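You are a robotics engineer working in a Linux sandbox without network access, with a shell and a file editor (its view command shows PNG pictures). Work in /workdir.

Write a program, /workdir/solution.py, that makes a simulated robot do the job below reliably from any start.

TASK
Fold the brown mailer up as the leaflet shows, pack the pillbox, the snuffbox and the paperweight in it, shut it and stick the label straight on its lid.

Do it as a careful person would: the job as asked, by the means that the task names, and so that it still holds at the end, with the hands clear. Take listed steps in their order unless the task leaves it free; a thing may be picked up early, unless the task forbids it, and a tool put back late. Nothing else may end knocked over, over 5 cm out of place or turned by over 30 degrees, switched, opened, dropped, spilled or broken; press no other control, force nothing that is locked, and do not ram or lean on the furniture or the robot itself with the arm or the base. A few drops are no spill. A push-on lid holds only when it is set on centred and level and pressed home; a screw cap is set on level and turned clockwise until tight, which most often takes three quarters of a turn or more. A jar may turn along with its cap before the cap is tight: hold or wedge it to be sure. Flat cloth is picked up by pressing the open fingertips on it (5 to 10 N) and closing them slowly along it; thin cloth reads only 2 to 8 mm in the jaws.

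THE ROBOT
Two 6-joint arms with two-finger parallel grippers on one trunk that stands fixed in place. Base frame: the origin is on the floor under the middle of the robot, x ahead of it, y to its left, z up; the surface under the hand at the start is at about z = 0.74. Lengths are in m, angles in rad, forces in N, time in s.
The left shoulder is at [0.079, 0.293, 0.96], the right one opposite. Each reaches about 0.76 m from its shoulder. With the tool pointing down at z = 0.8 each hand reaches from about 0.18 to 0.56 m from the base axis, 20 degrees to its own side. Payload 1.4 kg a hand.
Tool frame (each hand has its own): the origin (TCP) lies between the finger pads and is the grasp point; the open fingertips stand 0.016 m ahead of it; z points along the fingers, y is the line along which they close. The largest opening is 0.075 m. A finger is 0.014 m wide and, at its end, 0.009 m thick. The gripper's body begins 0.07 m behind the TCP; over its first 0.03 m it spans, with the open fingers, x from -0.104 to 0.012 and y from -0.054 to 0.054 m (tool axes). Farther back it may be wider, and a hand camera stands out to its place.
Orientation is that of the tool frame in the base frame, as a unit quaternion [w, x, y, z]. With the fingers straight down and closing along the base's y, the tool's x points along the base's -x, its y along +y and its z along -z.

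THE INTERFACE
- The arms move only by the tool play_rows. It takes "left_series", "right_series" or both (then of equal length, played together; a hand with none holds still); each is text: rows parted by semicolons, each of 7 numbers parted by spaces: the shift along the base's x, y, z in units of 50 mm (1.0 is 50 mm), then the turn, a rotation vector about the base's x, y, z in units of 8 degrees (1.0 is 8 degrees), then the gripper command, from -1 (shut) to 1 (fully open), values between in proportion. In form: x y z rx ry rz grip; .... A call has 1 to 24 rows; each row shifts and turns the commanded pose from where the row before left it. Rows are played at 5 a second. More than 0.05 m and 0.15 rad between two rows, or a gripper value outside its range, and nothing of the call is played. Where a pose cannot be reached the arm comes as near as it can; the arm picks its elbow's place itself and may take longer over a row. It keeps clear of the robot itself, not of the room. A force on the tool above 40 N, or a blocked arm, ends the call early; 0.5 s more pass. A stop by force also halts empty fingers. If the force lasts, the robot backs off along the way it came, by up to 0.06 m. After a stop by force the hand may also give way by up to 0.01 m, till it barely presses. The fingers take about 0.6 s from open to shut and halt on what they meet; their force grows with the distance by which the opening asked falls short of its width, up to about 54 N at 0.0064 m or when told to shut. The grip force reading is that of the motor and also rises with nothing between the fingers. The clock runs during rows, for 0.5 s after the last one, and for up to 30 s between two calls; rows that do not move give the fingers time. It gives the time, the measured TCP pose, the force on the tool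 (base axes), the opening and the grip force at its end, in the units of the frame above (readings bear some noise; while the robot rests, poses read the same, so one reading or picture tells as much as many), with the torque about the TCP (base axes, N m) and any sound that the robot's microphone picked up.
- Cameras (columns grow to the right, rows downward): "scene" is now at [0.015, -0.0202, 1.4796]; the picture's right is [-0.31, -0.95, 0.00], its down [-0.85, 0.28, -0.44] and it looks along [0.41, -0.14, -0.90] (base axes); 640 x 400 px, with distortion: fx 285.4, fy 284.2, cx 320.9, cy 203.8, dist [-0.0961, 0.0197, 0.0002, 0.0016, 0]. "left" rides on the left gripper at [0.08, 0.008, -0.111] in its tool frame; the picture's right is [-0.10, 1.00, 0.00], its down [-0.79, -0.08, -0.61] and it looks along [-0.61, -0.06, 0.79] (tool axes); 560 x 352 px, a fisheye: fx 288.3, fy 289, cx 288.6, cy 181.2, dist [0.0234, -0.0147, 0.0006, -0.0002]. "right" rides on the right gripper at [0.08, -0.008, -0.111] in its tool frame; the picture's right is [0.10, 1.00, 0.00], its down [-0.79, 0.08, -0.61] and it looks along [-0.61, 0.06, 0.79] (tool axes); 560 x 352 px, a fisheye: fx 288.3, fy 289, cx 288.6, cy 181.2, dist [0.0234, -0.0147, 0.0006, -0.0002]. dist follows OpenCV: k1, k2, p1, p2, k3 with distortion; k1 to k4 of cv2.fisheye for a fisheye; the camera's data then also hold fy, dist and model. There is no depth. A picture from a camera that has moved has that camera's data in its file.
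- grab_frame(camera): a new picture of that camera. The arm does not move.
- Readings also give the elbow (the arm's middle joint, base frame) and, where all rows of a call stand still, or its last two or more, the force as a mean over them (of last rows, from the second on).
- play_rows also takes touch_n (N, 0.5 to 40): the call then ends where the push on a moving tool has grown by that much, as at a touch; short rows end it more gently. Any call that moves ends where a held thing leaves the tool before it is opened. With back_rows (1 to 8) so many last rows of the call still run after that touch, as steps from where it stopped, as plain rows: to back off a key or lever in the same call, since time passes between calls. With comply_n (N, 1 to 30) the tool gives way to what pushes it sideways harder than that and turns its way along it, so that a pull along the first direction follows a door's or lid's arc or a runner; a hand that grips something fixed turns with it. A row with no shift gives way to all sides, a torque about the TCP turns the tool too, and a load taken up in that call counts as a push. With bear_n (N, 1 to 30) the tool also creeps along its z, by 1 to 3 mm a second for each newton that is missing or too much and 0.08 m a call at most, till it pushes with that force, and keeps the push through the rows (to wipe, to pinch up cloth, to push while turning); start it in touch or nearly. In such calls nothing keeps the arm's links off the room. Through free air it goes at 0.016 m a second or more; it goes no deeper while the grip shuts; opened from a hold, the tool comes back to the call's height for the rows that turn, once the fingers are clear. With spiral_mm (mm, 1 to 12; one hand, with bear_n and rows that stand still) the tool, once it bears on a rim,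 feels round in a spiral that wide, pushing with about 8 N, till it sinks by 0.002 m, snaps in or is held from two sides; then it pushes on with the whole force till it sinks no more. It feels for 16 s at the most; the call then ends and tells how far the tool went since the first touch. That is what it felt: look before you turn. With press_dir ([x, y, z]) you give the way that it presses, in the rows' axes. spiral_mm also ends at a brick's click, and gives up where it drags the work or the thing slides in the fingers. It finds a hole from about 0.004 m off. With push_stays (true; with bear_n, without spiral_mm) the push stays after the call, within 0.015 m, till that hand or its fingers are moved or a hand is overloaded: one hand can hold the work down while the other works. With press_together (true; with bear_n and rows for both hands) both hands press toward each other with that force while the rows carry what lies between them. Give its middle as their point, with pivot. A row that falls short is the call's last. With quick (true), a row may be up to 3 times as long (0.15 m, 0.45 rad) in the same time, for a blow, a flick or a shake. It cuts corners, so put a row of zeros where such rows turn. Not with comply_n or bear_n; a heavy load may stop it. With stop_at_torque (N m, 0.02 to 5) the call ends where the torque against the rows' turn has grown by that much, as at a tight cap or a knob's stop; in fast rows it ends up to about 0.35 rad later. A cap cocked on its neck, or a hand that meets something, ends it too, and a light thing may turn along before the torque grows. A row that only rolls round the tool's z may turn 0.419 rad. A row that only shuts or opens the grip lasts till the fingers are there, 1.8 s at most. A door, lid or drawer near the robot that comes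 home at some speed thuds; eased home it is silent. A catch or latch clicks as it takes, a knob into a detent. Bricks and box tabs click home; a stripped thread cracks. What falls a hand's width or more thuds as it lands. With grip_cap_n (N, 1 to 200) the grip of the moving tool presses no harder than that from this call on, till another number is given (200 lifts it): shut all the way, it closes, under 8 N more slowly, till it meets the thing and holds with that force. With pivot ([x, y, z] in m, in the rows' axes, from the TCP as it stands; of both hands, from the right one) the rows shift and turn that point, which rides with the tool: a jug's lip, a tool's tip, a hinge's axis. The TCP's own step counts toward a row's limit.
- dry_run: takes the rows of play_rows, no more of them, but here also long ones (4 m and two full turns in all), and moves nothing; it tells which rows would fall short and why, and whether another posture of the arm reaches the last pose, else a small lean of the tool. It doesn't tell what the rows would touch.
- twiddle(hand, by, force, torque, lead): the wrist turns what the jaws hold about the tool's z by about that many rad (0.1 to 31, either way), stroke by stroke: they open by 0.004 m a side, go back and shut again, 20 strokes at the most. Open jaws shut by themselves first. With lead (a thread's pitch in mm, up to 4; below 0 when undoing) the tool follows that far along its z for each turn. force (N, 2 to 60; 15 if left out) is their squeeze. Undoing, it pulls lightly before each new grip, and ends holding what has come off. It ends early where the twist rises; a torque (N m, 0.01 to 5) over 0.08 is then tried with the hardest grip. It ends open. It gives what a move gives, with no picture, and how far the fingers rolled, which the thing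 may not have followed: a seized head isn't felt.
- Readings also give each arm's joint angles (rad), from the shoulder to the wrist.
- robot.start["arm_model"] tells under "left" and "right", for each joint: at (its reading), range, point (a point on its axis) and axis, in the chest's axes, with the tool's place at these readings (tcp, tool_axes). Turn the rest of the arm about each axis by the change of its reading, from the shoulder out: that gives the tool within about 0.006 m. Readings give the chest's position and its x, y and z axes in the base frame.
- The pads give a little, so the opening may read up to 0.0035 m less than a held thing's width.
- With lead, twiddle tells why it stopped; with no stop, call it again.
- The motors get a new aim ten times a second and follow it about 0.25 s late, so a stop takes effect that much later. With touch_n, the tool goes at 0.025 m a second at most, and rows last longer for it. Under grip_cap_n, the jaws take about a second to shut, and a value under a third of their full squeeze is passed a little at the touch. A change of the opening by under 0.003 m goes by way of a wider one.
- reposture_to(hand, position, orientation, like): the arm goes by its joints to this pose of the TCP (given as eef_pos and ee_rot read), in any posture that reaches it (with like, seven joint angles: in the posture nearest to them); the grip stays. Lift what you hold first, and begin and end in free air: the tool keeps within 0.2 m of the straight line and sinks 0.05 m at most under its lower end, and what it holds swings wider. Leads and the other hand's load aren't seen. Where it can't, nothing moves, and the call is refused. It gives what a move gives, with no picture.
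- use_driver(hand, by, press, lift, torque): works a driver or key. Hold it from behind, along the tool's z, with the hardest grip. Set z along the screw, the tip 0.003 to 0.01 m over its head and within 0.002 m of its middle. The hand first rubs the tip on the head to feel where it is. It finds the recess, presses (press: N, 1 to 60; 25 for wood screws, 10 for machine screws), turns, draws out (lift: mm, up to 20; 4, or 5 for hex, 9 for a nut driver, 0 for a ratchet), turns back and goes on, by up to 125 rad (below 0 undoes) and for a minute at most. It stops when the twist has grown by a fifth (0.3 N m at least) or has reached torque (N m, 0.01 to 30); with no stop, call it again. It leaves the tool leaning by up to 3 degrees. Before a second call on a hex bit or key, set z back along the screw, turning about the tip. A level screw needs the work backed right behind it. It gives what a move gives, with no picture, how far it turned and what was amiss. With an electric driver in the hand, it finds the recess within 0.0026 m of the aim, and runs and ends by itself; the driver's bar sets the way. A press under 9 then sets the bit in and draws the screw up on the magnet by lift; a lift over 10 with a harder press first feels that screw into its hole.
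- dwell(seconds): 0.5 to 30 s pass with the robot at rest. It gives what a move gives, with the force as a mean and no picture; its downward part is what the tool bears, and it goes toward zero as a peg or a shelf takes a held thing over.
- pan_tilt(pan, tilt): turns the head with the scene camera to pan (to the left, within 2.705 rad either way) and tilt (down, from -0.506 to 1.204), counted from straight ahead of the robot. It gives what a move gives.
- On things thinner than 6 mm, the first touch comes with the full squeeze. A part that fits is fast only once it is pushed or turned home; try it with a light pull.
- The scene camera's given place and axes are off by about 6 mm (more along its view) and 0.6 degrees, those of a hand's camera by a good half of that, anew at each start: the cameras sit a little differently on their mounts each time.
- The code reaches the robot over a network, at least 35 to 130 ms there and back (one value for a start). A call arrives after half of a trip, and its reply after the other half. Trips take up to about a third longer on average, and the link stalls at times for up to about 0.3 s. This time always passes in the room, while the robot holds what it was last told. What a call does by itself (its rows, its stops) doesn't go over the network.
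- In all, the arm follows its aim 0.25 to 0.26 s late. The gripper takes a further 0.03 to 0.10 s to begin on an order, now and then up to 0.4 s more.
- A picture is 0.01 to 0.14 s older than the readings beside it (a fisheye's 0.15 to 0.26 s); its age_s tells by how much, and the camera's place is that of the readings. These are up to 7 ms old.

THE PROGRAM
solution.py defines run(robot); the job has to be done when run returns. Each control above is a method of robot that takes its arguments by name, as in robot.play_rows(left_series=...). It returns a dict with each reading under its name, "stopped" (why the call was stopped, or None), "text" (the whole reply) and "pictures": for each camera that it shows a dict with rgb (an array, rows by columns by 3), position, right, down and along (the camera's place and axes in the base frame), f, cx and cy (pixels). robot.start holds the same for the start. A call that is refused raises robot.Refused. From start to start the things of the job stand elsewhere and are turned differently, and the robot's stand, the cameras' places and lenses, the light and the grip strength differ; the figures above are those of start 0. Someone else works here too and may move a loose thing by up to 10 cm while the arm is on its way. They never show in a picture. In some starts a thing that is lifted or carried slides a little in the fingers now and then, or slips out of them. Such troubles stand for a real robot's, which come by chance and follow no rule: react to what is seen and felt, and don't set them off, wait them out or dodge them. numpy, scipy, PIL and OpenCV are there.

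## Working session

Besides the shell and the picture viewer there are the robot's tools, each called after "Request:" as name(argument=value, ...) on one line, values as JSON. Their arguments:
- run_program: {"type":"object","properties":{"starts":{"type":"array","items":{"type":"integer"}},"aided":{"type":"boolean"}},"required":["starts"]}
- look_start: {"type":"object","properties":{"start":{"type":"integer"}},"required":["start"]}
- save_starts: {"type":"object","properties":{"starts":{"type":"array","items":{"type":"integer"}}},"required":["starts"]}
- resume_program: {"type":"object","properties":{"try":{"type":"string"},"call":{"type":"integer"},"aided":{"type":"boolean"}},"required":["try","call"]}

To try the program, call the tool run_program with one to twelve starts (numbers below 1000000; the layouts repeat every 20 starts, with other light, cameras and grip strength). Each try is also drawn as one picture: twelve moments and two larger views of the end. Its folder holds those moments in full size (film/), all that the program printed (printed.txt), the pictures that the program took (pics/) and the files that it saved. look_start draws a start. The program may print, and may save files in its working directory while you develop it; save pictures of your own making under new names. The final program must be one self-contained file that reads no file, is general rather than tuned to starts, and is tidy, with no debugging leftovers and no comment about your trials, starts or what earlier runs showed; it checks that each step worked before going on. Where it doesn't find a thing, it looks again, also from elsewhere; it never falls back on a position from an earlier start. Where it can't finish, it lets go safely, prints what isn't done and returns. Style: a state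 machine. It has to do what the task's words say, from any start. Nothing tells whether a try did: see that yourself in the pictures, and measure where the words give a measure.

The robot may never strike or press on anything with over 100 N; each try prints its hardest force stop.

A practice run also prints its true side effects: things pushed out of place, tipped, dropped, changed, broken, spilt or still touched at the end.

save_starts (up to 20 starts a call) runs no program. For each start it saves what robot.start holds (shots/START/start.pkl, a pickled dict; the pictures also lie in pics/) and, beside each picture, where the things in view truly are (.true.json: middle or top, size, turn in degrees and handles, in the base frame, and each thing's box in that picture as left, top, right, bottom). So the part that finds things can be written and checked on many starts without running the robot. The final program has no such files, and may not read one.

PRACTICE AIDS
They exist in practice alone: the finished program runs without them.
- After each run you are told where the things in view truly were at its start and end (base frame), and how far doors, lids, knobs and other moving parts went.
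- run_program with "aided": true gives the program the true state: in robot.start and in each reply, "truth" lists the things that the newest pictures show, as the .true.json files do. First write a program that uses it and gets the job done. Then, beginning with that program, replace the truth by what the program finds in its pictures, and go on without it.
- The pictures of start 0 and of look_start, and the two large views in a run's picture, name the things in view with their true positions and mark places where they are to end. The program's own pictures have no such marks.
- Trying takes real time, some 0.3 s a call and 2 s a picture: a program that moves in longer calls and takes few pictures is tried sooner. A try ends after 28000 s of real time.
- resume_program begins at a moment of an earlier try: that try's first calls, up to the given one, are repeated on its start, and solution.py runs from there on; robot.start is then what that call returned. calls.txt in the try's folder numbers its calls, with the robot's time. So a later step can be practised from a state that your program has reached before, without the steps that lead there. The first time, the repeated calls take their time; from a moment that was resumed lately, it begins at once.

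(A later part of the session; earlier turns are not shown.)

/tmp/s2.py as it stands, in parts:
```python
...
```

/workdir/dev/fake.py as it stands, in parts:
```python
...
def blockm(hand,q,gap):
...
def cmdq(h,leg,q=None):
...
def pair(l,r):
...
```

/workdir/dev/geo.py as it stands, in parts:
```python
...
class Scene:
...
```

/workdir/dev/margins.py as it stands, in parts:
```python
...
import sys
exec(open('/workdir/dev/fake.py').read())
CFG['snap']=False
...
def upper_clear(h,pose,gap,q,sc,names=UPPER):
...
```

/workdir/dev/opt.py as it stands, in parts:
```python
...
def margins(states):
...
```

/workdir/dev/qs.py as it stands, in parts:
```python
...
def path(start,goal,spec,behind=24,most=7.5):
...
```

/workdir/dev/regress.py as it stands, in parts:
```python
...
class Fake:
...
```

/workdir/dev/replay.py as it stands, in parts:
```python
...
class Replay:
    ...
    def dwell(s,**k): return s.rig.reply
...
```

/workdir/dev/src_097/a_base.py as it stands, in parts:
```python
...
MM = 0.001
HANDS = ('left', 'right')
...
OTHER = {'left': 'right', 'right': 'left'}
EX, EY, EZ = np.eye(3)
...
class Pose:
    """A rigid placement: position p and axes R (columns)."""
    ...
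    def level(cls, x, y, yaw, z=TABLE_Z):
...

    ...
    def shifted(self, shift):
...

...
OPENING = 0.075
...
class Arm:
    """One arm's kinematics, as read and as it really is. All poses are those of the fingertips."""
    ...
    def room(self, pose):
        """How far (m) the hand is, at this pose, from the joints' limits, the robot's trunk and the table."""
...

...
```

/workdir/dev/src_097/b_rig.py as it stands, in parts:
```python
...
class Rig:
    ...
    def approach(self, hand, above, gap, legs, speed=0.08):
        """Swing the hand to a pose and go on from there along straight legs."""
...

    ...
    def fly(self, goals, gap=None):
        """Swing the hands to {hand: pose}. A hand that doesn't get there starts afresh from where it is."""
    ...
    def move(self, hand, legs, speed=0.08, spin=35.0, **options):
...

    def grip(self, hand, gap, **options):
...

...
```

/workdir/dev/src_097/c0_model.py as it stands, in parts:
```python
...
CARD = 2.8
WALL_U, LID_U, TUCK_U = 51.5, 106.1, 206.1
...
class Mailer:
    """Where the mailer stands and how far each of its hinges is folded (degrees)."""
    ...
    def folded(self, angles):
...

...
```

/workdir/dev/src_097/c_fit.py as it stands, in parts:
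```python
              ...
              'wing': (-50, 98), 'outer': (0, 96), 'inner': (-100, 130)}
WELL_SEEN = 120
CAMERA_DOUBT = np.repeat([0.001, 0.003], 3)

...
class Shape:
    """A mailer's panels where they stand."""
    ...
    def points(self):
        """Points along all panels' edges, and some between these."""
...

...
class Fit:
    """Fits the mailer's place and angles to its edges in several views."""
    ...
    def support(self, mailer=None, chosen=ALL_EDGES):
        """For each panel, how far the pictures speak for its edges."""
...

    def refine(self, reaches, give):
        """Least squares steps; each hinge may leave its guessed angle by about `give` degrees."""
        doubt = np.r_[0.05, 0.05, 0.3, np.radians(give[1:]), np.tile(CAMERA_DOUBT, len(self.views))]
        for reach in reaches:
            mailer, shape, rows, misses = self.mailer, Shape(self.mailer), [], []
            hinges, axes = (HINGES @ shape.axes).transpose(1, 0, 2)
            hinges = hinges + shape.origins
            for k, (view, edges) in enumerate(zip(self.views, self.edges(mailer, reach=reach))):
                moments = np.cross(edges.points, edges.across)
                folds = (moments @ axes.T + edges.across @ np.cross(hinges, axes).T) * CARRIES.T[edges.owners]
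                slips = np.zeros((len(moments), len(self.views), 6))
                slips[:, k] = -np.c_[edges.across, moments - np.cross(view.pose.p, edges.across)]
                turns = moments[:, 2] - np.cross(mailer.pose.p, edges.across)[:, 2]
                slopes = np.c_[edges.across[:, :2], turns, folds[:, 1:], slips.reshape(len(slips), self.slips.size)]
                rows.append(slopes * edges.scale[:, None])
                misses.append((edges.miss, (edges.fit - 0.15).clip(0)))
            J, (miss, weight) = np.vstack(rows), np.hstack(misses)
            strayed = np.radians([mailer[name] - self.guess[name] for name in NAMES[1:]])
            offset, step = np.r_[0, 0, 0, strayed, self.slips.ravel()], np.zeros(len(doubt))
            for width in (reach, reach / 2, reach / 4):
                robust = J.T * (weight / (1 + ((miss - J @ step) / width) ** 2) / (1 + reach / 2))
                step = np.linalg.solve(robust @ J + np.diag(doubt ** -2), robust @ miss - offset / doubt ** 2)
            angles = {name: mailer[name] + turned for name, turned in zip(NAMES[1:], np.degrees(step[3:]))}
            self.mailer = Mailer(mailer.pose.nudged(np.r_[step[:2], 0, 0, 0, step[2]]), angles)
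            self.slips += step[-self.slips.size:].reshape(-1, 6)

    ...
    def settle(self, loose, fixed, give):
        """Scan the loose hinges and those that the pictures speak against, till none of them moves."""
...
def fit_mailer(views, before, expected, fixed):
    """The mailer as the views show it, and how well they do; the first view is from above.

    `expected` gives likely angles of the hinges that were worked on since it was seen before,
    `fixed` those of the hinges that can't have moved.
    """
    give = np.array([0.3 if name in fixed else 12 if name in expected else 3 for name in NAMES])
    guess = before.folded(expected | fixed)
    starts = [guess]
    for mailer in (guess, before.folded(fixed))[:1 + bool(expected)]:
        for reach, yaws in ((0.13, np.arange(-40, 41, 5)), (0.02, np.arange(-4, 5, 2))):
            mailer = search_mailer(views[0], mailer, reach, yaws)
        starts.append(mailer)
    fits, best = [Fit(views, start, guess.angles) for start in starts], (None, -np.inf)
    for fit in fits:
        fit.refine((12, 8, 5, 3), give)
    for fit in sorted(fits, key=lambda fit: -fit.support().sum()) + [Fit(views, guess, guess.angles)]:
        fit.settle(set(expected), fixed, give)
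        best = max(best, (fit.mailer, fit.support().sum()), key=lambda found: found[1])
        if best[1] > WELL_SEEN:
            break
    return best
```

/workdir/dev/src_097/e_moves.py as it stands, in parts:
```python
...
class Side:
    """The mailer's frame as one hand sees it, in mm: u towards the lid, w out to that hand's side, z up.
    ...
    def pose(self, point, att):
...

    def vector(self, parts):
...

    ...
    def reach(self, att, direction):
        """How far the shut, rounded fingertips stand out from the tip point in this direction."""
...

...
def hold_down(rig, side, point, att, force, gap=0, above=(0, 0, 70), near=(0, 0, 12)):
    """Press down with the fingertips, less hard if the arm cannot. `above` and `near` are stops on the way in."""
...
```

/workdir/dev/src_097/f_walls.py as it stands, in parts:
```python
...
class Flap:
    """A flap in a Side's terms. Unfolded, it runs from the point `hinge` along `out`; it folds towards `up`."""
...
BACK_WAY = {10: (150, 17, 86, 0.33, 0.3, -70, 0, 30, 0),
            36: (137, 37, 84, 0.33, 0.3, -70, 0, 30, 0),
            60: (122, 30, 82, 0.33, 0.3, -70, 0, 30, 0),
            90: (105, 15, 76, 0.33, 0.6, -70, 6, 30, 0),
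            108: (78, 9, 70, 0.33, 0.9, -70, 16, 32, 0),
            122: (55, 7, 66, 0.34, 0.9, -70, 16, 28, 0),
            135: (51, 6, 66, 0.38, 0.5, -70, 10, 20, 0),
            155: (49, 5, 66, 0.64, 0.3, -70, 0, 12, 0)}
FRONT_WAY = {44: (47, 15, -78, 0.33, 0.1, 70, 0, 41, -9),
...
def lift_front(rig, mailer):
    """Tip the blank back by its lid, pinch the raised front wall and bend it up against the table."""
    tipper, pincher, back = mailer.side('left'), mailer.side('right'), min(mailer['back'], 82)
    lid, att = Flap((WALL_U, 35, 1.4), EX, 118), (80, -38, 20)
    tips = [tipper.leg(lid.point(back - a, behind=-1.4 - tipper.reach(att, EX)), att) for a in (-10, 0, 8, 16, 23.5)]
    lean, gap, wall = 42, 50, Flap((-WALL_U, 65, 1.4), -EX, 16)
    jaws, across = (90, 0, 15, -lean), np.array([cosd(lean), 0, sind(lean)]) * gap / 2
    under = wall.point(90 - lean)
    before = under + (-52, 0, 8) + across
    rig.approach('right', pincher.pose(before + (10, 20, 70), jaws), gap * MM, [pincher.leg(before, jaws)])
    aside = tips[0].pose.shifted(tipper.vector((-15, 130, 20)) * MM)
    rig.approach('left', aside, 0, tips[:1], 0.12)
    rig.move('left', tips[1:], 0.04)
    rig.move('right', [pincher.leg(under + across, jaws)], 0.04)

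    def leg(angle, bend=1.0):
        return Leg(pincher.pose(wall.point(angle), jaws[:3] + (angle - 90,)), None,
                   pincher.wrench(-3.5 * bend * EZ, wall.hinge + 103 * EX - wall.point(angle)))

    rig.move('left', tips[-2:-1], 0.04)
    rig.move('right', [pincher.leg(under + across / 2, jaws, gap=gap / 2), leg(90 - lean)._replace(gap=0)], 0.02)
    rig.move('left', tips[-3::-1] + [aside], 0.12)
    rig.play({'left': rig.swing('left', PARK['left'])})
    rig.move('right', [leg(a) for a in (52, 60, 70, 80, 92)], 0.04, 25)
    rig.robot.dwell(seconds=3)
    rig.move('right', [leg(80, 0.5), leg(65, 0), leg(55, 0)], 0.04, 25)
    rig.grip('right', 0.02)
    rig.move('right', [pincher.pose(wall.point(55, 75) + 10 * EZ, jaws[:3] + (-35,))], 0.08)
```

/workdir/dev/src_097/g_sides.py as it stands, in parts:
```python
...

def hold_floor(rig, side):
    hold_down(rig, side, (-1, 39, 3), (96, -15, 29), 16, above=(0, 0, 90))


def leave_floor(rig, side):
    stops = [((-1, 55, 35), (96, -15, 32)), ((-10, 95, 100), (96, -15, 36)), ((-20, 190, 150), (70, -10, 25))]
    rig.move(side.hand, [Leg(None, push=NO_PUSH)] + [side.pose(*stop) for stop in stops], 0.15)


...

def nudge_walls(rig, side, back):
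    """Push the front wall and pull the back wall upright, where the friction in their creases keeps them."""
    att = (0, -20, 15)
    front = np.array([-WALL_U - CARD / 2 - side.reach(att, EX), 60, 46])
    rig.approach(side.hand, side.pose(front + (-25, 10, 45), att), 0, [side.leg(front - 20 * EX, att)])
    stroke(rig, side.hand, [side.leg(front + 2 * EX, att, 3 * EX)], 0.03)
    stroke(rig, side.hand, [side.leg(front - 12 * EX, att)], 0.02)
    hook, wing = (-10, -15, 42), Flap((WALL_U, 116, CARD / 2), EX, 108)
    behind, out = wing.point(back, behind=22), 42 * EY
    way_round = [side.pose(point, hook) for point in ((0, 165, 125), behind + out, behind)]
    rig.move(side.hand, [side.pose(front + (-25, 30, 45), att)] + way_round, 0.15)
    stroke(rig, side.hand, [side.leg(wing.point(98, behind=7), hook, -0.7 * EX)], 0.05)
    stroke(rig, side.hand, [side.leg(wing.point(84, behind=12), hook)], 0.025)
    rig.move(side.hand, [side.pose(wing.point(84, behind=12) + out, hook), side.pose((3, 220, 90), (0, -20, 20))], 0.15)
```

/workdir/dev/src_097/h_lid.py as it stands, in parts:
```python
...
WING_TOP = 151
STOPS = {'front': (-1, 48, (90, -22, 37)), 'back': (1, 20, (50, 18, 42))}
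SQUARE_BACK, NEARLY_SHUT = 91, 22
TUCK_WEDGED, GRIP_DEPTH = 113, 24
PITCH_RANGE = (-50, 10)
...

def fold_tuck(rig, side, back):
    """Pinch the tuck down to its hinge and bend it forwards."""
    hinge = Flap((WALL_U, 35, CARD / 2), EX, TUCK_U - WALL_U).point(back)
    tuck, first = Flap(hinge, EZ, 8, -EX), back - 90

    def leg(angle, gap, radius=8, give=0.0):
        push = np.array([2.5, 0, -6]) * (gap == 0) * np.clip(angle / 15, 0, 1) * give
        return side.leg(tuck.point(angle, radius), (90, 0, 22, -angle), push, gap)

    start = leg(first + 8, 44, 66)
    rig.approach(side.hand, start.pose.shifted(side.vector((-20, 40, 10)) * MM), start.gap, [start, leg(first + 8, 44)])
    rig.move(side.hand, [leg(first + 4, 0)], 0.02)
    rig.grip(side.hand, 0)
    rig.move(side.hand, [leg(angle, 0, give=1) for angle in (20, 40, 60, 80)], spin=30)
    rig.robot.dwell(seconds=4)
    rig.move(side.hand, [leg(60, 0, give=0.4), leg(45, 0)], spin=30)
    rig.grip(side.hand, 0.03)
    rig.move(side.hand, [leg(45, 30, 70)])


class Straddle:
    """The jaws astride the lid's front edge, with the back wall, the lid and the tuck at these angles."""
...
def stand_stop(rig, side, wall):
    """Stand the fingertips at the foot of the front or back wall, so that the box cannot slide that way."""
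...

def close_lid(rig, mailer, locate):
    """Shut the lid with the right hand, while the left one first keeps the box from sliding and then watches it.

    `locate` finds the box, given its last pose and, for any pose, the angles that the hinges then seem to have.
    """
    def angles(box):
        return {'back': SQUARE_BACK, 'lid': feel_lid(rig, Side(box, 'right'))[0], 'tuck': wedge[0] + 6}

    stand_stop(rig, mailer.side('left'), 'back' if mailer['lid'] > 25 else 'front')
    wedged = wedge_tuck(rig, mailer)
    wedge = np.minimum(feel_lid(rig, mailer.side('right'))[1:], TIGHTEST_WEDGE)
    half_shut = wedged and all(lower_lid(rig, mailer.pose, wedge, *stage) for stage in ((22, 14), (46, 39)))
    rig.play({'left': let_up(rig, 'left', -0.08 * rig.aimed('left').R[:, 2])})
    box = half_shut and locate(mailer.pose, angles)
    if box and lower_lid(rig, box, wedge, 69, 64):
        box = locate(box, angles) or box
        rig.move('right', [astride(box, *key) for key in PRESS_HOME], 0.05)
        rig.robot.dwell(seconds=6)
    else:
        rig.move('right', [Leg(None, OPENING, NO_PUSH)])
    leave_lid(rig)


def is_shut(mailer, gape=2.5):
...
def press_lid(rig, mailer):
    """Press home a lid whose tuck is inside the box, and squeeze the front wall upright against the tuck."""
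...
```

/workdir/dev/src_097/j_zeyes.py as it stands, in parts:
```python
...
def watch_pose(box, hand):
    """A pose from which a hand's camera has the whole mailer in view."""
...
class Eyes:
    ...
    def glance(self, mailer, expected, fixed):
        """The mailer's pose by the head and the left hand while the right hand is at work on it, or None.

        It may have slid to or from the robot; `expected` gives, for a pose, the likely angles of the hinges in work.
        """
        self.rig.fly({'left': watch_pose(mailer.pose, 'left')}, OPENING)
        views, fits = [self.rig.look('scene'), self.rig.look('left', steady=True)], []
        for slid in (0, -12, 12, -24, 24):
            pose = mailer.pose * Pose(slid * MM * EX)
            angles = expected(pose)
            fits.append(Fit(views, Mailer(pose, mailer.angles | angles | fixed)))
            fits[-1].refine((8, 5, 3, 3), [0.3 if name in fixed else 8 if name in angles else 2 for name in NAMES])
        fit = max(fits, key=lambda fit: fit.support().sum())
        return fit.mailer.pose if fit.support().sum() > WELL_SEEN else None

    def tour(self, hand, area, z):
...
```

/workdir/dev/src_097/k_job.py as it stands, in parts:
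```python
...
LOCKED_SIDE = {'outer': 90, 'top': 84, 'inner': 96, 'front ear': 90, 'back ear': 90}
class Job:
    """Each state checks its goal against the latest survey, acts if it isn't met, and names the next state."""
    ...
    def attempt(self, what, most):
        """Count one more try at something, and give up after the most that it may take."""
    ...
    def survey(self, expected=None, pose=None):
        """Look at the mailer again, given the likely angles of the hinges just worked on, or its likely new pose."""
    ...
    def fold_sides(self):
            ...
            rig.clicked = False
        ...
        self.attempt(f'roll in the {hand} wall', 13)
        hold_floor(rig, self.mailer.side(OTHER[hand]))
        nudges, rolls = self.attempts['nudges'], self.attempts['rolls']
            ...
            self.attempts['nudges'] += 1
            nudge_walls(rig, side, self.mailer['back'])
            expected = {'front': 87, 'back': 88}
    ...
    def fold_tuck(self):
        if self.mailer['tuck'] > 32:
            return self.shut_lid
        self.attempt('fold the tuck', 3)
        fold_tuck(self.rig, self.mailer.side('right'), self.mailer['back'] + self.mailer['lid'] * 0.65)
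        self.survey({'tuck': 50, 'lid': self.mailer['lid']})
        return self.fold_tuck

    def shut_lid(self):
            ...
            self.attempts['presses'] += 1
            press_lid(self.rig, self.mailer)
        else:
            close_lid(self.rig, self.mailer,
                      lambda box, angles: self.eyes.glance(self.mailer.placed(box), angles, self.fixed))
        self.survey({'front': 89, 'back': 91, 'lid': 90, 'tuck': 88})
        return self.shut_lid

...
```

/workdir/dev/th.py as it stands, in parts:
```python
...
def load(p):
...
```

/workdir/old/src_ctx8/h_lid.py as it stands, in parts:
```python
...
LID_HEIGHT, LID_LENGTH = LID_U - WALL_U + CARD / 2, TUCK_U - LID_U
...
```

```bash
cd /workdir; for f in runs/09[456]_*/log.txt; do echo -n "$(echo $f | cut -d/ -f2) "; grep -B1 "^== fold_tuck" $f | sed -E 's/.*SEEN q[0-9]+ [0-9.]+s//; s/^== fold_tuck.*: / TRUE /; s/ (L|R)(Fe|Be|o|t|i)=[-0-9]+//g' | tr '\n' ' ' | cut -c1-190; echo; done
```

```text
094_start120 
094_start122  F=89 B=88 lid=11 tuck=37 Lw=84 Rw=86 (401.7 -3.4 -0.8) err(0 -1 -0.5)   TRUE F=89 B=88 lid=10 tuck=39 Lw=86 Rw=86 | (401.6 -2.7 -0.3) 

094_start123  F=89 B=90 lid=10 tuck=109 Lw=85 Rw=86 (405.9 -0.4 2.1) err(-1 -2 0.3) tuck 109/36  TRUE F=88 B=91 lid=10 tuck=37 Lw=86 Rw=86 | (407.0 1.4 1.8) 

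094_start124  F=89 B=90 lid=12 tuck=37 Lw=83 Rw=87 (403.5 -2.3 4.4) err(7 3 0.2)   TRUE F=89 B=91 lid=10 tuck=39 Lw=85 Rw=86 | (396.2 -5.7 4.2) 

094_start126  F=89 B=88 lid=13 tuck=35 Lw=83 Rw=86 (400.8 -2.6 2.5) err(-7 6 0.1)   TRUE F=89 B=90 lid=10 tuck=37 Lw=85 Rw=85 | (408.0 -8.9 2.4) 

094_start127  F=89 B=91 lid=9 tuck=121 Lw=85 Rw=86 (407.6 0.6 0.7) err(9 -1 -0.2) tuck 121/39  TRUE F=89 B=91 lid=10 tuck=40 Lw=86 Rw=85 | (398.4 1.8 0.9) 

094_start128  F=89 B=83 lid=11 tuck=46 Lw=84 Rw=86 (397.1 3.9 0.5) err(-4 1 -0.3)   TRUE F=89 B=83 lid=10 tuck=47 Lw=85 Rw=85 | (400.7 2.8 0.8) 

094_start129  F=89 B=89 lid=7 tuck=131 Lw=84 Rw=83 (427.7 46.5 2.3) err(-3 3 0.4) tuck 130/44  TRUE F=88 B=90 lid=7 tuck=44 Lw=86 Rw=82 | (431.0 43.9 1.8) 

094_start130  F=89 B=89 lid=11 tuck=113 Lw=84 Rw=86 (405.3 -3.2 -0.2) err(-6 -18 -0.5) tuck 112/41  TRUE F=89 B=90 lid=11 tuck=42 Lw=85 Rw=84 | (411.6 14.7 0.3) 

094_start134  F=89 B=88 lid=10 tuck=143 Lw=85 Rw=86 (396.4 16.5 0.6) err(-8 -14 -0.6) tuck 143/42  TRUE F=89 B=87 lid=11 tuck=43 Lw=86 Rw=85 | (404.0 30.7 1.2) 

094_start135  F=89 B=90 lid=10 tuck=108 Lw=85 Rw=87 (398.2 -5.9 1.6) err(-1 1 -0.6) tuck 108/35  TRUE F=89 B=91 lid=10 tuck=36 Lw=85 Rw=86 | (399.6 -7.1 2.1) 

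094_start136  F=90 B=90 lid=10 tuck=108 Lw=84 Rw=86 (401.1 -2.6 2.9) err(3 -6 -0.4) tuck 108/38  TRUE F=89 B=91 lid=9 tuck=38 Lw=86 Rw=85 | (398.2 3.0 3.2) 

095_start140  F=89 B=87 tuck=45 Lw=84 Rw=86 (402.8 -1.6 -1.5) err(9 -3 -0.3)   TRUE F=88 B=87 lid=1 tuck=45 Lw=86 Rw=86 | (394.0 1.1 -1.2) 

095_start141  F=90 B=84 tuck=46 Lw=83 Rw=85 (388.2 43.6 3.3) err(1 -4 -0.2)   TRUE F=90 B=85 lid=1 tuck=46 Lw=84 Rw=86 | (386.9 48.0 3.5) 

095_start142  F=89 B=87 tuck=44 Lw=83 Rw=87 (395.9 -2.6 0.9) err(6 -8 -0.2)   TRUE F=89 B=87 lid=1 tuck=45 Lw=86 Rw=86 | (390.3 5.4 1.0) 

095_start143  F=88 B=83 tuck=46 Lw=85 Rw=86 (405.1 -3.8 -1.7) err(-2 -18 -0.7)   TRUE F=88 B=84 lid=1 tuck=46 Lw=86 Rw=86 | (407.0 14.0 -1.0) 

095_start145  F=89 B=82 lid=10 tuck=43 Lw=83 Rw=85 (393.2 -5.6 0.6) err(2 5 0.9)   TRUE F=89 B=83 lid=8 tuck=44 Lw=84 Rw=85 | (391.6 -10.3 -0.3) 

095_start148  F=89 B=84 tuck=46 Lw=85 Rw=86 (392.1 0.4 -0.1) err(5 -1 -0.1)   TRUE F=89 B=84 lid=3 tuck=45 Lw=86 Rw=86 | (387.0 1.6 0.0) 

095_start149  F=89 B=84 lid=4 tuck=44 Lw=83 Rw=82 (402.0 51.5 -0.4) err(-5 6 0.2)   TRUE F=89 B=85 lid=1 tuck=46 Lw=86 Rw=83 | (407.0 45.1 -0.6) 

095_start151  F=89 B=86 tuck=45 Lw=83 Rw=84 (397.1 -3.8 -0.7) err(7 8 0.2)   TRUE F=88 B=87 lid=2 tuck=45 Lw=85 Rw=84 | (390.4 -11.6 -0.9) 

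095_start152  F=89 B=84 lid=5 tuck=44 Lw=85 Rw=85 (399.0 44.3 -1.0) err(-3 -1 -0.4)   TRUE F=89 B=85 lid=3 tuck=45 Lw=87 Rw=84 | (402.0 44.9 -0.6) 

095_start153  F=90 B=84 lid=4 tuck=45 Lw=83 Rw=85 (390.6 2.9 1.3) err(-0 -4 0.1)   TRUE F=89 B=85 lid=2 tuck=45 Lw=85 Rw=85 | (391.0 7.4 1.2) 

095_start158  F=88 B=85 tuck=46 Lw=84 Rw=86 (402.5 -3.0 -1.3) err(1 2 -0.5)   TRUE F=88 B=86 lid=1 tuck=46 Lw=86 Rw=85 | (401.8 -4.6 -0.8) 

095_start159  F=89 B=82 lid=6 tuck=45 Lw=84 Rw=85 (396.9 -1.5 0.1) err(-4 -5 -0.2)   TRUE F=89 B=83 lid=4 tuck=46 Lw=86 Rw=86 | (400.4 3.3 0.3) 

096_start160  F=88 B=84 tuck=45 Lw=83 Rw=86 (396.2 -0.4 -0.8) err(5 -10 -0.5)   TRUE F=88 B=85 lid=2 tuck=45 Lw=86 Rw=85 | (391.6 9.4 -0.3) 

096_start162  F=89 B=83 tuck=49 Lw=84 Rw=87 (402.4 -4.0 0.7) err(-9 3 -0.8)   TRUE F=89 B=83 lid=1 tuck=46 Lw=85 Rw=87 | (411.6 -6.8 1.5) 

096_start164  F=88 B=82 lid=7 tuck=44 Lw=84 Rw=86 (394.2 -5.1 -0.4) err(3 -10 0.3)   TRUE F=89 B=83 lid=4 tuck=45 Lw=86 Rw=86 | (391.1 4.7 -0.7) 

096_start166  F=89 B=85 tuck=46 Lw=84 Rw=86 (399.8 7.6 0.6) err(3 -1 -0.0)   TRUE F=89 B=86 lid=1 tuck=46 Lw=86 Rw=86 | (397.0 8.4 0.6) 

096_start167  F=89 B=82 lid=12 tuck=41 Lw=82 Rw=87 (392.4 2.5 2.7) err(-3 3 -0.2)   TRUE F=89 B=83 lid=10 tuck=42 Lw=84 Rw=86 | (395.7 -0.1 2.8) 

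096_start169  F=88 B=86 tuck=45 Lw=83 Rw=84 (390.9 33.9 1.0) err(-8 -13 -0.2)   TRUE F=89 B=86 lid=1 tuck=45 Lw=85 Rw=84 | (399.0 46.6 1.2) 

096_start170  F=89 B=84 tuck=47 Lw=84 Rw=84 (398.5 -1.4 0.1) err(-7 6 0.1)   TRUE F=89 B=84 lid=1 tuck=47 Lw=86 Rw=85 | (405.0 -7.4 0.0) 

096_start172  F=89 B=83 tuck=46 Lw=84 Rw=84 (409.3 37.6 1.6) err(-1 3 0.0)   TRUE F=89 B=83 lid=1 tuck=47 Lw=86 Rw=85 | (410.2 34.3 1.6) 

096_start174  F=89 B=84 tuck=46 Lw=84 Rw=86 (397.3 24.9 0.9) err(1 -7 -0.0)   TRUE F=89 B=84 lid=1 tuck=46 Lw=85 Rw=85 | (396.4 32.2 0.9) 

096_start176  F=89 B=85 lid=5 tuck=45 Lw=84 Rw=86 (396.1 -0.6 -0.6) err(-7 -15 -0.3)   TRUE F=88 B=85 lid=3 tuck=45 Lw=86 Rw=86 | (402.7 14.4 -0.2) 

096_start177  F=88 B=84 tuck=47 Lw=82 Rw=85 (401.5 -1.3 1.4) err(6 3 -0.1)   TRUE F=89 B=84 lid=1 tuck=46 Lw=84 Rw=85 | (395.4 -3.9 1.5) 

096_start178  F=90 B=85 tuck=46 Lw=82 Rw=87 (401.4 -5.4 2.2) err(4 -1 0.2)   TRUE F=89 B=85 lid=1 tuck=45 Lw=84 Rw=87 | (397.8 -4.3 2.0) 
```

```bash
cd /workdir
python3 - <<'E'
import sys
sys.path.insert(0,'/workdir/dev'); from sub import sub
sub('src/f_walls.py',
("""            90: (105, 15, 76, 0.33, 0.6, -70, 6, 30, 0),
            108: (78, 9, 70, 0.33, 0.9, -70, 16, 32, 0),
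            122: (55, 7, 66, 0.34, 0.9, -70, 16, 28, 0),
            135: (51, 6, 66, 0.38, 0.5, -70, 10, 20, 0),
            155: (49, 5, 66, 0.64, 0.3, -70, 0, 12, 0)}""",
"""            90: (103, 15, 76, 0.33, 0.6, -70, 6, 30, 0),
            108: (73, 9, 70, 0.32, 0.9, -70, 16, 32, 0),
            122: (48, 7, 66, 0.32, 0.9, -70, 16, 28, 0),
            135: (44, 6, 66, 0.36, 0.5, -70, 10, 20, 0),
            155: (42, 5, 66, 0.62, 0.3, -70, 0, 12, 0)}"""),
("""    tipper, pincher, back = mailer.side('left'), mailer.side('right'), min(mailer['back'], 82)
    lid, att = Flap((WALL_U, 35, 1.4), EX, 118), (80, -38, 20)
    tips = [tipper.leg(lid.point(back - a, behind=-1.4 - tipper.reach(att, EX)), att) for a in (-10, 0, 8, 16, 23.5)]
""","""    tipper, pincher, back = mailer.side('left'), mailer.side('right'), min(mailer['back'], 82) + mailer['lid'] / 2
    lid, att = Flap((WALL_U, 35, 1.4), EX, 118), (80, -38, 20)
    tips = [tipper.leg(lid.point(back - a, behind=-1.4 - tipper.reach(att, EX)), att) for a in (-11, 1, 9, 17, 24.5)]
"""))
sub('src/g_sides.py',
("""def hold_floor(rig, side):
    hold_down(rig, side, (-1, 39, 3), (96, -15, 29), 16, above=(0, 0, 90))
""","""def hold_floor(rig, mailer, hand):
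    \"\"\"Hold the floor down between the walls. The arm leans away from a lid that hangs over them.\"\"\"
    lean = np.interp(mailer['back'] + mailer['lid'], (91, 99), (15, 21))
    hold_down(rig, mailer.side(hand), (-1, 39, 3), (96, -lean, 29), 16, above=(0, 0, 90))
"""),
("stops = [((-1, 55, 35), (96, -15, 32)), ((-10, 95, 100), (96, -15, 36))","stops = [((-1, 55, 35), (96, -18, 32)), ((-10, 95, 100), (96, -15, 36))"),
('''def nudge_walls(rig, side, back):
    """Push the front wall and pull the back wall upright, where the friction in their creases keeps them."""
    att = (0, -20, 15)
''','''def nudge_walls(rig, mailer, hand):
    """Push the front wall and pull the back wall upright, where the friction in their creases keeps them.

    A lid that is bent forwards is pulled less far, so that it stays clear of the hands.
    """
    side, att, upright = mailer.side(hand), (0, -20, 15), np.interp(mailer['lid'], (3, 6, 9, 15), (98, 95.5, 97.5, 101))
'''),
("wing.point(back, behind=22)","wing.point(mailer['back'], behind=22)"),
("wing.point(98, behind=7)","wing.point(upright, behind=7)"))
sub('src/k_job.py',
("hold_floor(rig, self.mailer.side(OTHER[hand]))","hold_floor(rig, self.mailer, OTHER[hand])"),
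("nudge_walls(rig, side, self.mailer['back'])","nudge_walls(rig, self.mailer, hand)"),
("""        if self.mailer['tuck'] > 32:
            return self.shut_lid
        self.attempt('fold the tuck', 3)
        fold_tuck(self.rig, self.mailer.side('right'), self.mailer['back'] + self.mailer['lid'] * 0.65)
        self.survey({'tuck': 50, 'lid': self.mailer['lid']})
""","""        if self.mailer['tuck'] > TUCK_BENT:
            return self.shut_lid
        self.attempt('fold the tuck', 5)
        fold_tuck(self.rig, self.mailer)
        self.survey({'back': 85, 'lid': min(self.mailer['lid'], 12), 'tuck': 46})
"""),
("""            press_lid(self.rig, self.mailer)
        else:
            close_lid(""","""            press_lid(self.rig, self.mailer)
        elif self.mailer['tuck'] <= TUCK_BENT:
            return self.fold_tuck
        else:
            close_lid("""))
sub('src/h_lid.py',
("TUCK_WEDGED, GRIP_DEPTH = 113, 24","TUCK_BENT, TUCK_WEDGED, GRIP_DEPTH = 35, 113, 24"),
('''def fold_tuck(rig, side, back):
    """Pinch the tuck down to its hinge and bend it forwards."""
    hinge = Flap((WALL_U, 35, CARD / 2), EX, TUCK_U - WALL_U).point(back)
    tuck, first = Flap(hinge, EZ, 8, -EX), back - 90

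    def leg(angle, gap, radius=8, give=0.0):
        push = np.array([2.5, 0, -6]) * (gap == 0) * np.clip(angle / 15, 0, 1) * give
        return side.leg(tuck.point(angle, radius), (90, 0, 22, -angle), push, gap)

    start = leg(first + 8, 44, 66)
    rig.approach(side.hand, start.pose.shifted(side.vector((-20, 40, 10)) * MM), start.gap, [start, leg(first + 8, 44)])
    rig.move(side.hand, [leg(first + 4, 0)], 0.02)
    rig.grip(side.hand, 0)
    rig.move(side.hand, [leg(angle, 0, give=1) for angle in (20, 40, 60, 80)], spin=30)
    rig.robot.dwell(seconds=4)
    rig.move(side.hand, [leg(60, 0, give=0.4), leg(45, 0)], spin=30)
    rig.grip(side.hand, 0.03)
    rig.move(side.hand, [leg(45, 30, 70)])
''','''def fold_tuck(rig, mailer):
    """Pinch the tuck down to its hinge, set the lid upright by it if it leans, and bend the tuck forwards."""
    side, lean = mailer.side('right'), mailer['back'] + mailer['lid'] - 90
    lid = Flap(Flap((WALL_U, 35, CARD / 2), EX, LID_U - WALL_U).point(mailer['back']), EZ, LID_LENGTH, -EX)

    def leg(angle, gap, radius=8, give=0.0, lean=min(lean, 0)):
        point = Flap(lid.point(lean), EZ, radius, -EX).point(angle)
        return side.leg(point, (90, 0, 22, -angle), np.array([2.5, 0, -6]) * give, gap)

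    start, over = (leg(lean + 8, 44, radius, lean=lean) for radius in (66, 8))
    rig.approach('right', start.pose.shifted(side.vector((-20, 40, 10)) * MM), start.gap, [start, over])
    rig.move('right', [leg(lean + 4, 0, lean=lean)], 0.02)
    rig.grip('right', 0)
    raising = [leg(angle + 4, 0, lean=angle) for angle in np.arange(0, lean, 10)[::-1]]
    rig.move('right', raising + [leg(angle, 0, give=1) for angle in (20, 40, 60, 80)], spin=30)
    rig.robot.dwell(seconds=4)
    rig.move('right', [leg(60, 0, give=0.4), leg(45, 0)], spin=30)
    rig.grip('right', 0.03)
    rig.move('right', [leg(45, 30, 70)])
'''))
E
cat > /tmp/t3.py <<'E'
exec(open('/workdir/dev/margins.py').read().split("if __name__")[0])
SHUT={f'{h} {n}':a for h in HANDS for n,a in LOCKED_SIDE.items()}|{'front':89,'left wing':86,'right wing':86}
for n in (1007,1013,19):
  import os
  for x,y,yaw in ((.392,0,0),(.37,0,5),(.415,.04,-5),(.392,-.03,0)):
    for B,lid in ((85,2),(91,40),(91,56),(91,66)):
        m=Mailer(Pose.level(x,y,yaw),SHUT|{'back':B,'lid':lid,'tuck':3})
        f=Fake(); f.start=start(n); job=Job(f); rig=f.rig=job.rig; rig.card=Shape(m).points(); rig.feeder=Pose.level(.4,-.6,0)
        if os.path.exists('/tmp/cal%d.pkl'%n):
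            for h,(e,mt) in pickle.load(open('/tmp/cal%d.pkl'%n,'rb')).items(): rig.arms[h].errors=e
        rig.fly({h:watch_pose(m.pose,h) for h in HANDS},OPENING); orig=rig.play; W=[]
        def play(rows,*a,**k):
            for r in rows['right']:
                lim=rig.arms['right'].limits; mm=np.minimum(r.joints-lim[:,0],lim[:,1]-r.joints); W.append((blockm('right',r.joints,r.gap)[0],np.degrees(mm.min()),mm.argmin()+1))
            return orig(rows,*a,**k)
        rig.play=play
        try: fold_tuck(rig,m); W=np.array(W); print(n,x,y,yaw,lid,'block %d lim %d j%d'%(W[:,0].min(),W[:,1].min(),W[W[:,1].argmin(),2]))
        except OutOfReach as e: print(n,x,y,yaw,lid,e,len(W))
E
python3 /tmp/t3.py
```

```text
1007 0.392 0 0 2 block 49 lim 9 j4
1007 0.392 0 0 40 block 49 lim 8 j4
1007 0.392 0 0 56 block 19 lim 1 j3
1007 0.392 0 0 66 block -17 lim 1 j4
1007 0.37 0 5 2 block 48 lim 5 j4
1007 0.37 0 5 40 block 49 lim 4 j4
1007 0.37 0 5 56 block 15 lim 4 j3
1007 0.37 0 5 66 block -21 lim 1 j3
1007 0.415 0.04 -5 2 block 51 lim 15 j4
1007 0.415 0.04 -5 40 block 52 lim 17 j4
1007 0.415 0.04 -5 56 block 24 lim 13 j3
1007 0.415 0.04 -5 66 block -11 lim 15 j4
1007 0.392 -0.03 0 2 block 48 lim 5 j4
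1007 0.392 -0.03 0 40 block 48 lim 4 j4
1007 0.392 -0.03 0 56 block 20 lim 3 j3
1007 0.392 -0.03 0 66 block -16 lim 1 j3
1013 0.392 0 0 2 block 50 lim 6 j4
1013 0.392 0 0 40 block 51 lim 5 j4
1013 0.392 0 0 56 block 14 lim 1 j3
1013 0.392 0 0 66 block -22 lim 1 j4
1013 0.37 0 5 2 block 49 lim 2 j4
1013 0.37 0 5 40 block 44 lim 1 j4
1013 0.37 0 5 56 block 11 lim 1 j4
1013 0.37 0 5 66 block -25 lim 1 j3
1013 0.415 0.04 -5 2 block 52 lim 15 j4
1013 0.415 0.04 -5 40 block 53 lim 15 j4
1013 0.415 0.04 -5 56 block 19 lim 14 j3
1013 0.415 0.04 -5 66 block -17 lim 15 j4
1013 0.392 -0.03 0 2 block 49 lim 1 j4
1013 0.392 -0.03 0 40 block 50 lim 1 j4
1013 0.392 -0.03 0 56 block 14 lim 1 j4
1013 0.392 -0.03 0 66 block -22 lim 1 j3
19 0.392 0 0 2 block 45 lim 11 j4
19 0.392 0 0 40 block 46 lim 11 j4
19 0.392 0 0 56 block 14 lim 1 j3
19 0.392 0 0 66 block -23 lim 2 j4
19 0.37 0 5 2 block 45 lim 8 j4
19 0.37 0 5 40 block 45 lim 7 j4
19 0.37 0 5 56 block 8 lim 4 j3
19 0.37 0 5 66 block -27 lim 1 j3
19 0.415 0.04 -5 2 block 47 lim 12 j4
19 0.415 0.04 -5 40 block 47 lim 20 j4
19 0.415 0.04 -5 56 block 19 lim 14 j3
19 0.415 0.04 -5 66 block -16 lim 17 j4
19 0.392 -0.03 0 2 block 45 lim 7 j4
19 0.392 -0.03 0 40 block 45 lim 6 j4
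19 0.392 -0.03 0 56 block 14 lim 4 j3
19 0.392 -0.03 0 66 block -23 lim 1 j3
```

```bash
cd /workdir; python3 - <<'E'
import sys
sys.path.insert(0,'/workdir/dev'); from sub import sub
sub('src/h_lid.py',("start.pose.shifted(side.vector((-20, 40, 10)) * MM)","start.pose.shifted(side.vector((-10, 40, 20)) * MM)"))
E
cat > /tmp/t4.py <<'E'
exec(open('/workdir/dev/margins.py').read().split("if __name__")[0])
SHUT={f'{h} {n}':a for h in HANDS for n,a in LOCKED_SIDE.items()}|{'front':89,'left wing':86,'right wing':86}
arms={}
for n in (1007,1013,1019):
    a=Arm('left',start(n)); a.errors=pickle.load(open('/tmp/cal%d.pkl'%n,'rb'))['left'][0]; arms[n]=a
for w,att in ((20,(50,18,42)),(35,(50,18,42)),(35,(50,10,42)),(45,(50,10,42)),(45,(50,4,45)),(60,(50,4,45)),(45,(30,10,42)),(45,(70,10,42))):
    out=[]
    for x,y,yaw in ((.392,0,0),(.378,0,-2),(.415,-.03,-5),(.415,-.03,6),(.392,.04,0)):
        s=Side(Pose.level(x,y,yaw),'left'); foot=np.array([WALL_U+1.4+s.reach(att,-EX)+.5,w,s.reach(att,-EZ)])
        out.append([round(min(a.room(s.pose(foot+d,att)) for d in ((0,0,0),(20,20,60),(12,0,8)))*1000) for a in arms.values()])
    box=Pose.level(.392,0,0); s=Side(box,'left'); foot=np.array([WALL_U+1.4+s.reach(att,-EX)+.5,w,s.reach(att,-EZ)]); leg=s.leg(foot,att,(-2,0,-14),0); q,c=cmdq('left',leg)
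    m=Mailer(box,SHUT|{'back':91,'lid':45,'tuck':70}); sc=Scene(box,m.angles)
    r=[Straddle(m.side('right'),91,l,t).leg(24,a,c_) for l,t,a,c_ in ((38,70,38,7),(45,90,39,4),(50,113,31,2))]
    print(w,att,out,'card %d %s'%upper_clear('left',leg.pose,0,q,sc,('lid','left outer','left top','back')),'pair',np.min([pair(leg,x) for x in r],axis=0).round())
E
python3 /tmp/t4.py
```

```text
20 (50, 18, 42) [[-9, 14, 22], [-48, 22, 22], [-30, -20, -15], [-10, 2, 22], [-6, 17, 22]] card 0 tip/back pair [58. 87.]
35 (50, 18, 42) [[-53, 18, 22], [-16, 22, 22], [-29, -19, -14], [-8, 19, 22], [-4, 15, 22]] card 0 tip/back pair [64. 93.]
35 (50, 10, 42) [[27, 27, 27], [27, 27, 27], [-15, -4, 6], [27, 27, 27], [27, 27, 27]] card -2 finger/lid pair [58. 78.]
45 (50, 10, 42) [[27, 27, 27], [27, 27, 27], [-14, -4, 12], [27, 27, 27], [27, 27, 27]] card -2 finger/back pair [63. 82.]
45 (50, 4, 45) [[16, 16, 16], [16, 16, 16], [-1, 16, 16], [16, 16, 16], [16, 16, 16]] card -7 finger/back pair [59. 75.]
60 (50, 4, 45) [[16, 16, 16], [16, 16, 16], [-1, 16, 16], [16, 16, 16], [16, 16, 16]] card -8 finger/left outer pair [66. 81.]
45 (30, 10, 42) [[25, 25, 25], [25, 25, 25], [-17, -6, -1], [25, 25, 25], [25, 25, 25]] card 0 tip/back pair [ 72. 103.]
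45 (70, 10, 42) [[14, 14, 14], [14, 14, 14], [-9, 9, 14], [14, 14, 14], [14, 14, 14]] card -4 finger/back pair [41. 44.]
```

```bash
cd /workdir; sed -i 's/^for w,att in .*/for w,att in ((35,(30,10,42)),(30,(25,10,42)),(30,(20,8,42)),(30,(15,6,40))):/' /tmp/t4.py; python3 /tmp/t4.py
```

```text
35 (30, 10, 42) [[25, 25, 25], [25, 25, 25], [-17, -7, -2], [25, 25, 25], [25, 25, 25]] card 0 finger/back pair [65. 97.]
30 (25, 10, 42) [[25, 25, 25], [25, 25, 25], [-18, -7, -3], [25, 25, 25], [25, 25, 25]] card 0 finger/back pair [61. 96.]
30 (20, 8, 42) [[26, 26, 26], [26, 26, 26], [-14, -4, 10], [26, 26, 26], [26, 26, 26]] card 0 finger/back pair [58. 92.]
30 (15, 6, 40) [[30, 30, 30], [30, 30, 30], [-12, -1, 28], [30, 30, 30], [30, 30, 30]] card 0 finger/back pair [52. 84.]
```

```bash
cd /workdir; head -30 src/a_base.py; python3 - <<'E'
import sys
sys.path.insert(0,'/workdir/dev'); from sub import sub
sub('src/h_lid.py',("'back': (1, 20, (50, 18, 42))","'back': (1, 30, (25, 10, 42))"),
("""    stand_stop(rig, mailer.side('left'), 'back' if mailer['lid'] > 25 else 'front')
""","""    with suppress(OutOfReach):
        stand_stop(rig, mailer.side('left'), 'back' if mailer['lid'] > 25 else 'front')
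"""))
sub('src/c_fit.py',
("""    def refine(self, reaches, give):
""","""    def total(self):
        return self.support().sum()

    def refine(self, reaches, give):
"""),
("""    fits, best = [Fit(views, start, guess.angles) for start in starts], (None, -np.inf)
    for fit in fits:
        fit.refine((12, 8, 5, 3), give)
    for fit in sorted(fits, key=lambda fit: -fit.support().sum()) + [Fit(views, guess, guess.angles)]:
        fit.settle(set(expected), fixed, give)
        best = max(best, (fit.mailer, fit.support().sum()), key=lambda found: found[1])
        if best[1] > WELL_SEEN:
            break
    return best
""","""    fits, settled = [Fit(views, start, guess.angles) for start in starts], []
    for fit in fits:
        fit.refine((12, 8, 5, 3), give)
    for fit in sorted(fits, key=Fit.total, reverse=True) + [Fit(views, guess, guess.angles)]:
        fit.settle(set(expected), fixed, give)
        settled.append(fit)
        if fit.total() > WELL_SEEN:
            break
    best = max(settled, key=Fit.total)
    if 'tuck' in expected and is_shut(best.mailer, NEARLY_SHUT):
        # The rim of an open box looks much like the edges of a shut lid.
        ajar = [Fit(views, best.mailer.folded({'lid': lid, 'tuck': tuck})) for lid, tuck in AJAR]
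        for fit in ajar:
            fit.refine((8, 5, 3, 2), give)
        best = max([best, *ajar], key=Fit.total)
    return best.mailer, best.total()
"""),
("""WELL_SEEN = 120
""","""AJAR = [(lid, tuck) for lid in range(28, 61, 8) for tuck in (0, 60)]
WELL_SEEN = 120
"""))
sub('src/j_zeyes.py',
("""        fit = max(fits, key=lambda fit: fit.support().sum())
        return fit.mailer.pose if fit.support().sum() > WELL_SEEN else None
""","""        fit = max(fits, key=Fit.total)
        return fit.mailer.pose if fit.total() > WELL_SEEN else None
"""))
E
python3 /tmp/s2.py 2>&1 | grep before; cat dev/x2.py; cat dev/build.py
```

```text
"""Fold a roll-end mailer, pack three things in it, shut it and label it.

The state machine is the class Job at the end. Before it come the arms and cameras, a model of the mailer
that is fitted to the pictures after every move, and the moves themselves.
"""
import re
from collections import Counter, namedtuple
from contextlib import suppress

import cv2
import numpy as np
from scipy.ndimage import gaussian_filter, map_coordinates
from scipy.optimize import least_squares
from scipy.spatial.transform import Rotation

TABLE_Z = 0.74
MM = 0.001
HANDS = ('left', 'right')
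SIDE = {'left': 1, 'right': -1}
OTHER = {'left': 'right', 'right': 'left'}
EX, EY, EZ = np.eye(3)


class Failure(Exception):
    """A step that could not be done."""


class OutOfReach(Failure):
    """A pose that an arm cannot take."""

before 12 -4 {'tuck': 50, 'lid': np.float64(12.04349991413487)} -> 336 82 16 37 (391.3 2.6 0.4)
before 16 37 {'front': 89, 'back': 91, 'lid': 90, 'tuck': 88} -> 331 91 46 4 (408.0 -16.5 -11.5)
before 88 86 {} -> 289 91 88 86 (393.0 0.1 0.5)
before 90 86 {'front': 89, 'back': 91, 'lid': 90, 'tuck': 88} -> 352 91 56 4 (430.7 28.4 5.7)
before 56 4 {} -> 355 91 56 4 (392.7 -2.0 0.3)
before 56 4 {'front': 89, 'back': 91, 'lid': 90, 'tuck': 88} -> 355 91 56 2 (384.6 -1.3 0.4)

_wedge=wedge_tuck; FORCED=[]
def wedge_tuck(rig,mailer):
    r=_wedge(rig,mailer)
    if r and not FORCED and int(round(abs(rig.robot.start['left_eef_pos'][0])*1e4))%3==0:
        FORCED.append(1); g=rig.row['right'].gap; rig.grip('right',g-0.008); rig.row['right']=rig.row['right']._replace(gap=g); log('FORCED'); print('FORCED')
    return r
import sys,glob
parts=sorted(glob.glob('/workdir/src/*.py'))+sys.argv[1:]
open('/workdir/solution.py','w').write(''.join(open(p).read() for p in parts))
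compile(open('/workdir/solution.py').read(),'solution.py','exec')
```

Request:
save_starts(starts=[182,186,189,190])

```text
shots/182: start.pkl, pics/000_scene.true.json, pics/000_right.true.json, pics/000_left.true.json
shots/186: start.pkl, pics/000_scene.true.json, pics/000_right.true.json, pics/000_left.true.json
shots/189: start.pkl, pics/000_scene.true.json, pics/000_right.true.json, pics/000_left.true.json
shots/190: start.pkl, pics/000_scene.true.json, pics/000_right.true.json, pics/000_left.true.json
```

```bash
cd /workdir; python3 - <<'E'
import pickle
for n in (182,186,189,190):
    s=pickle.load(open('/workdir/shots/%d/start.pkl'%n,'rb')); print(n,s['left_eef_pos'],s['right_eef_pos'],s['pictures']['scene']['f'])
E
grep -n "hold_floor\|nudge_walls\|fold_tuck" dev/*.py | grep -v "solution_097\|h_lid_0" | cut -c1-140
```

```text
182 [0.3195, 0.102, 0.9544] [0.3502, -0.1815, 0.9546] 347.4
186 [0.2831, 0.5688, 0.9556] [0.3168, -0.1031, 0.9547] 367.8
189 [0.322, 0.3101, 1.012] [0.2698, -0.0365, 0.9546] 307.5
190 [0.283, 0.4326, 1.0015] [0.3369, -0.2044, 0.9547] 306.1
dev/margins.py:29:        s=m.side(hand); hold_floor(rig,m.side(OTHER[hand])); roll_side(rig,s,strip_point(42,20),False); lock_side(rig,s); 
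dev/sites.py:5:        s=m.side(h); hold_floor(rig,m.side(OTHER[h])); 
dev/sites.py:6:        if h=='right': nudge_walls(rig,s,86)
dev/sites.py:17: 'wing_l':(0.385,EARS,wing('left')),'wing_r':(0.385,EARS,wing('right')),'tuck':(0.385,EARS,lambda r,m:fold_tuck(r,m.side('ri
```

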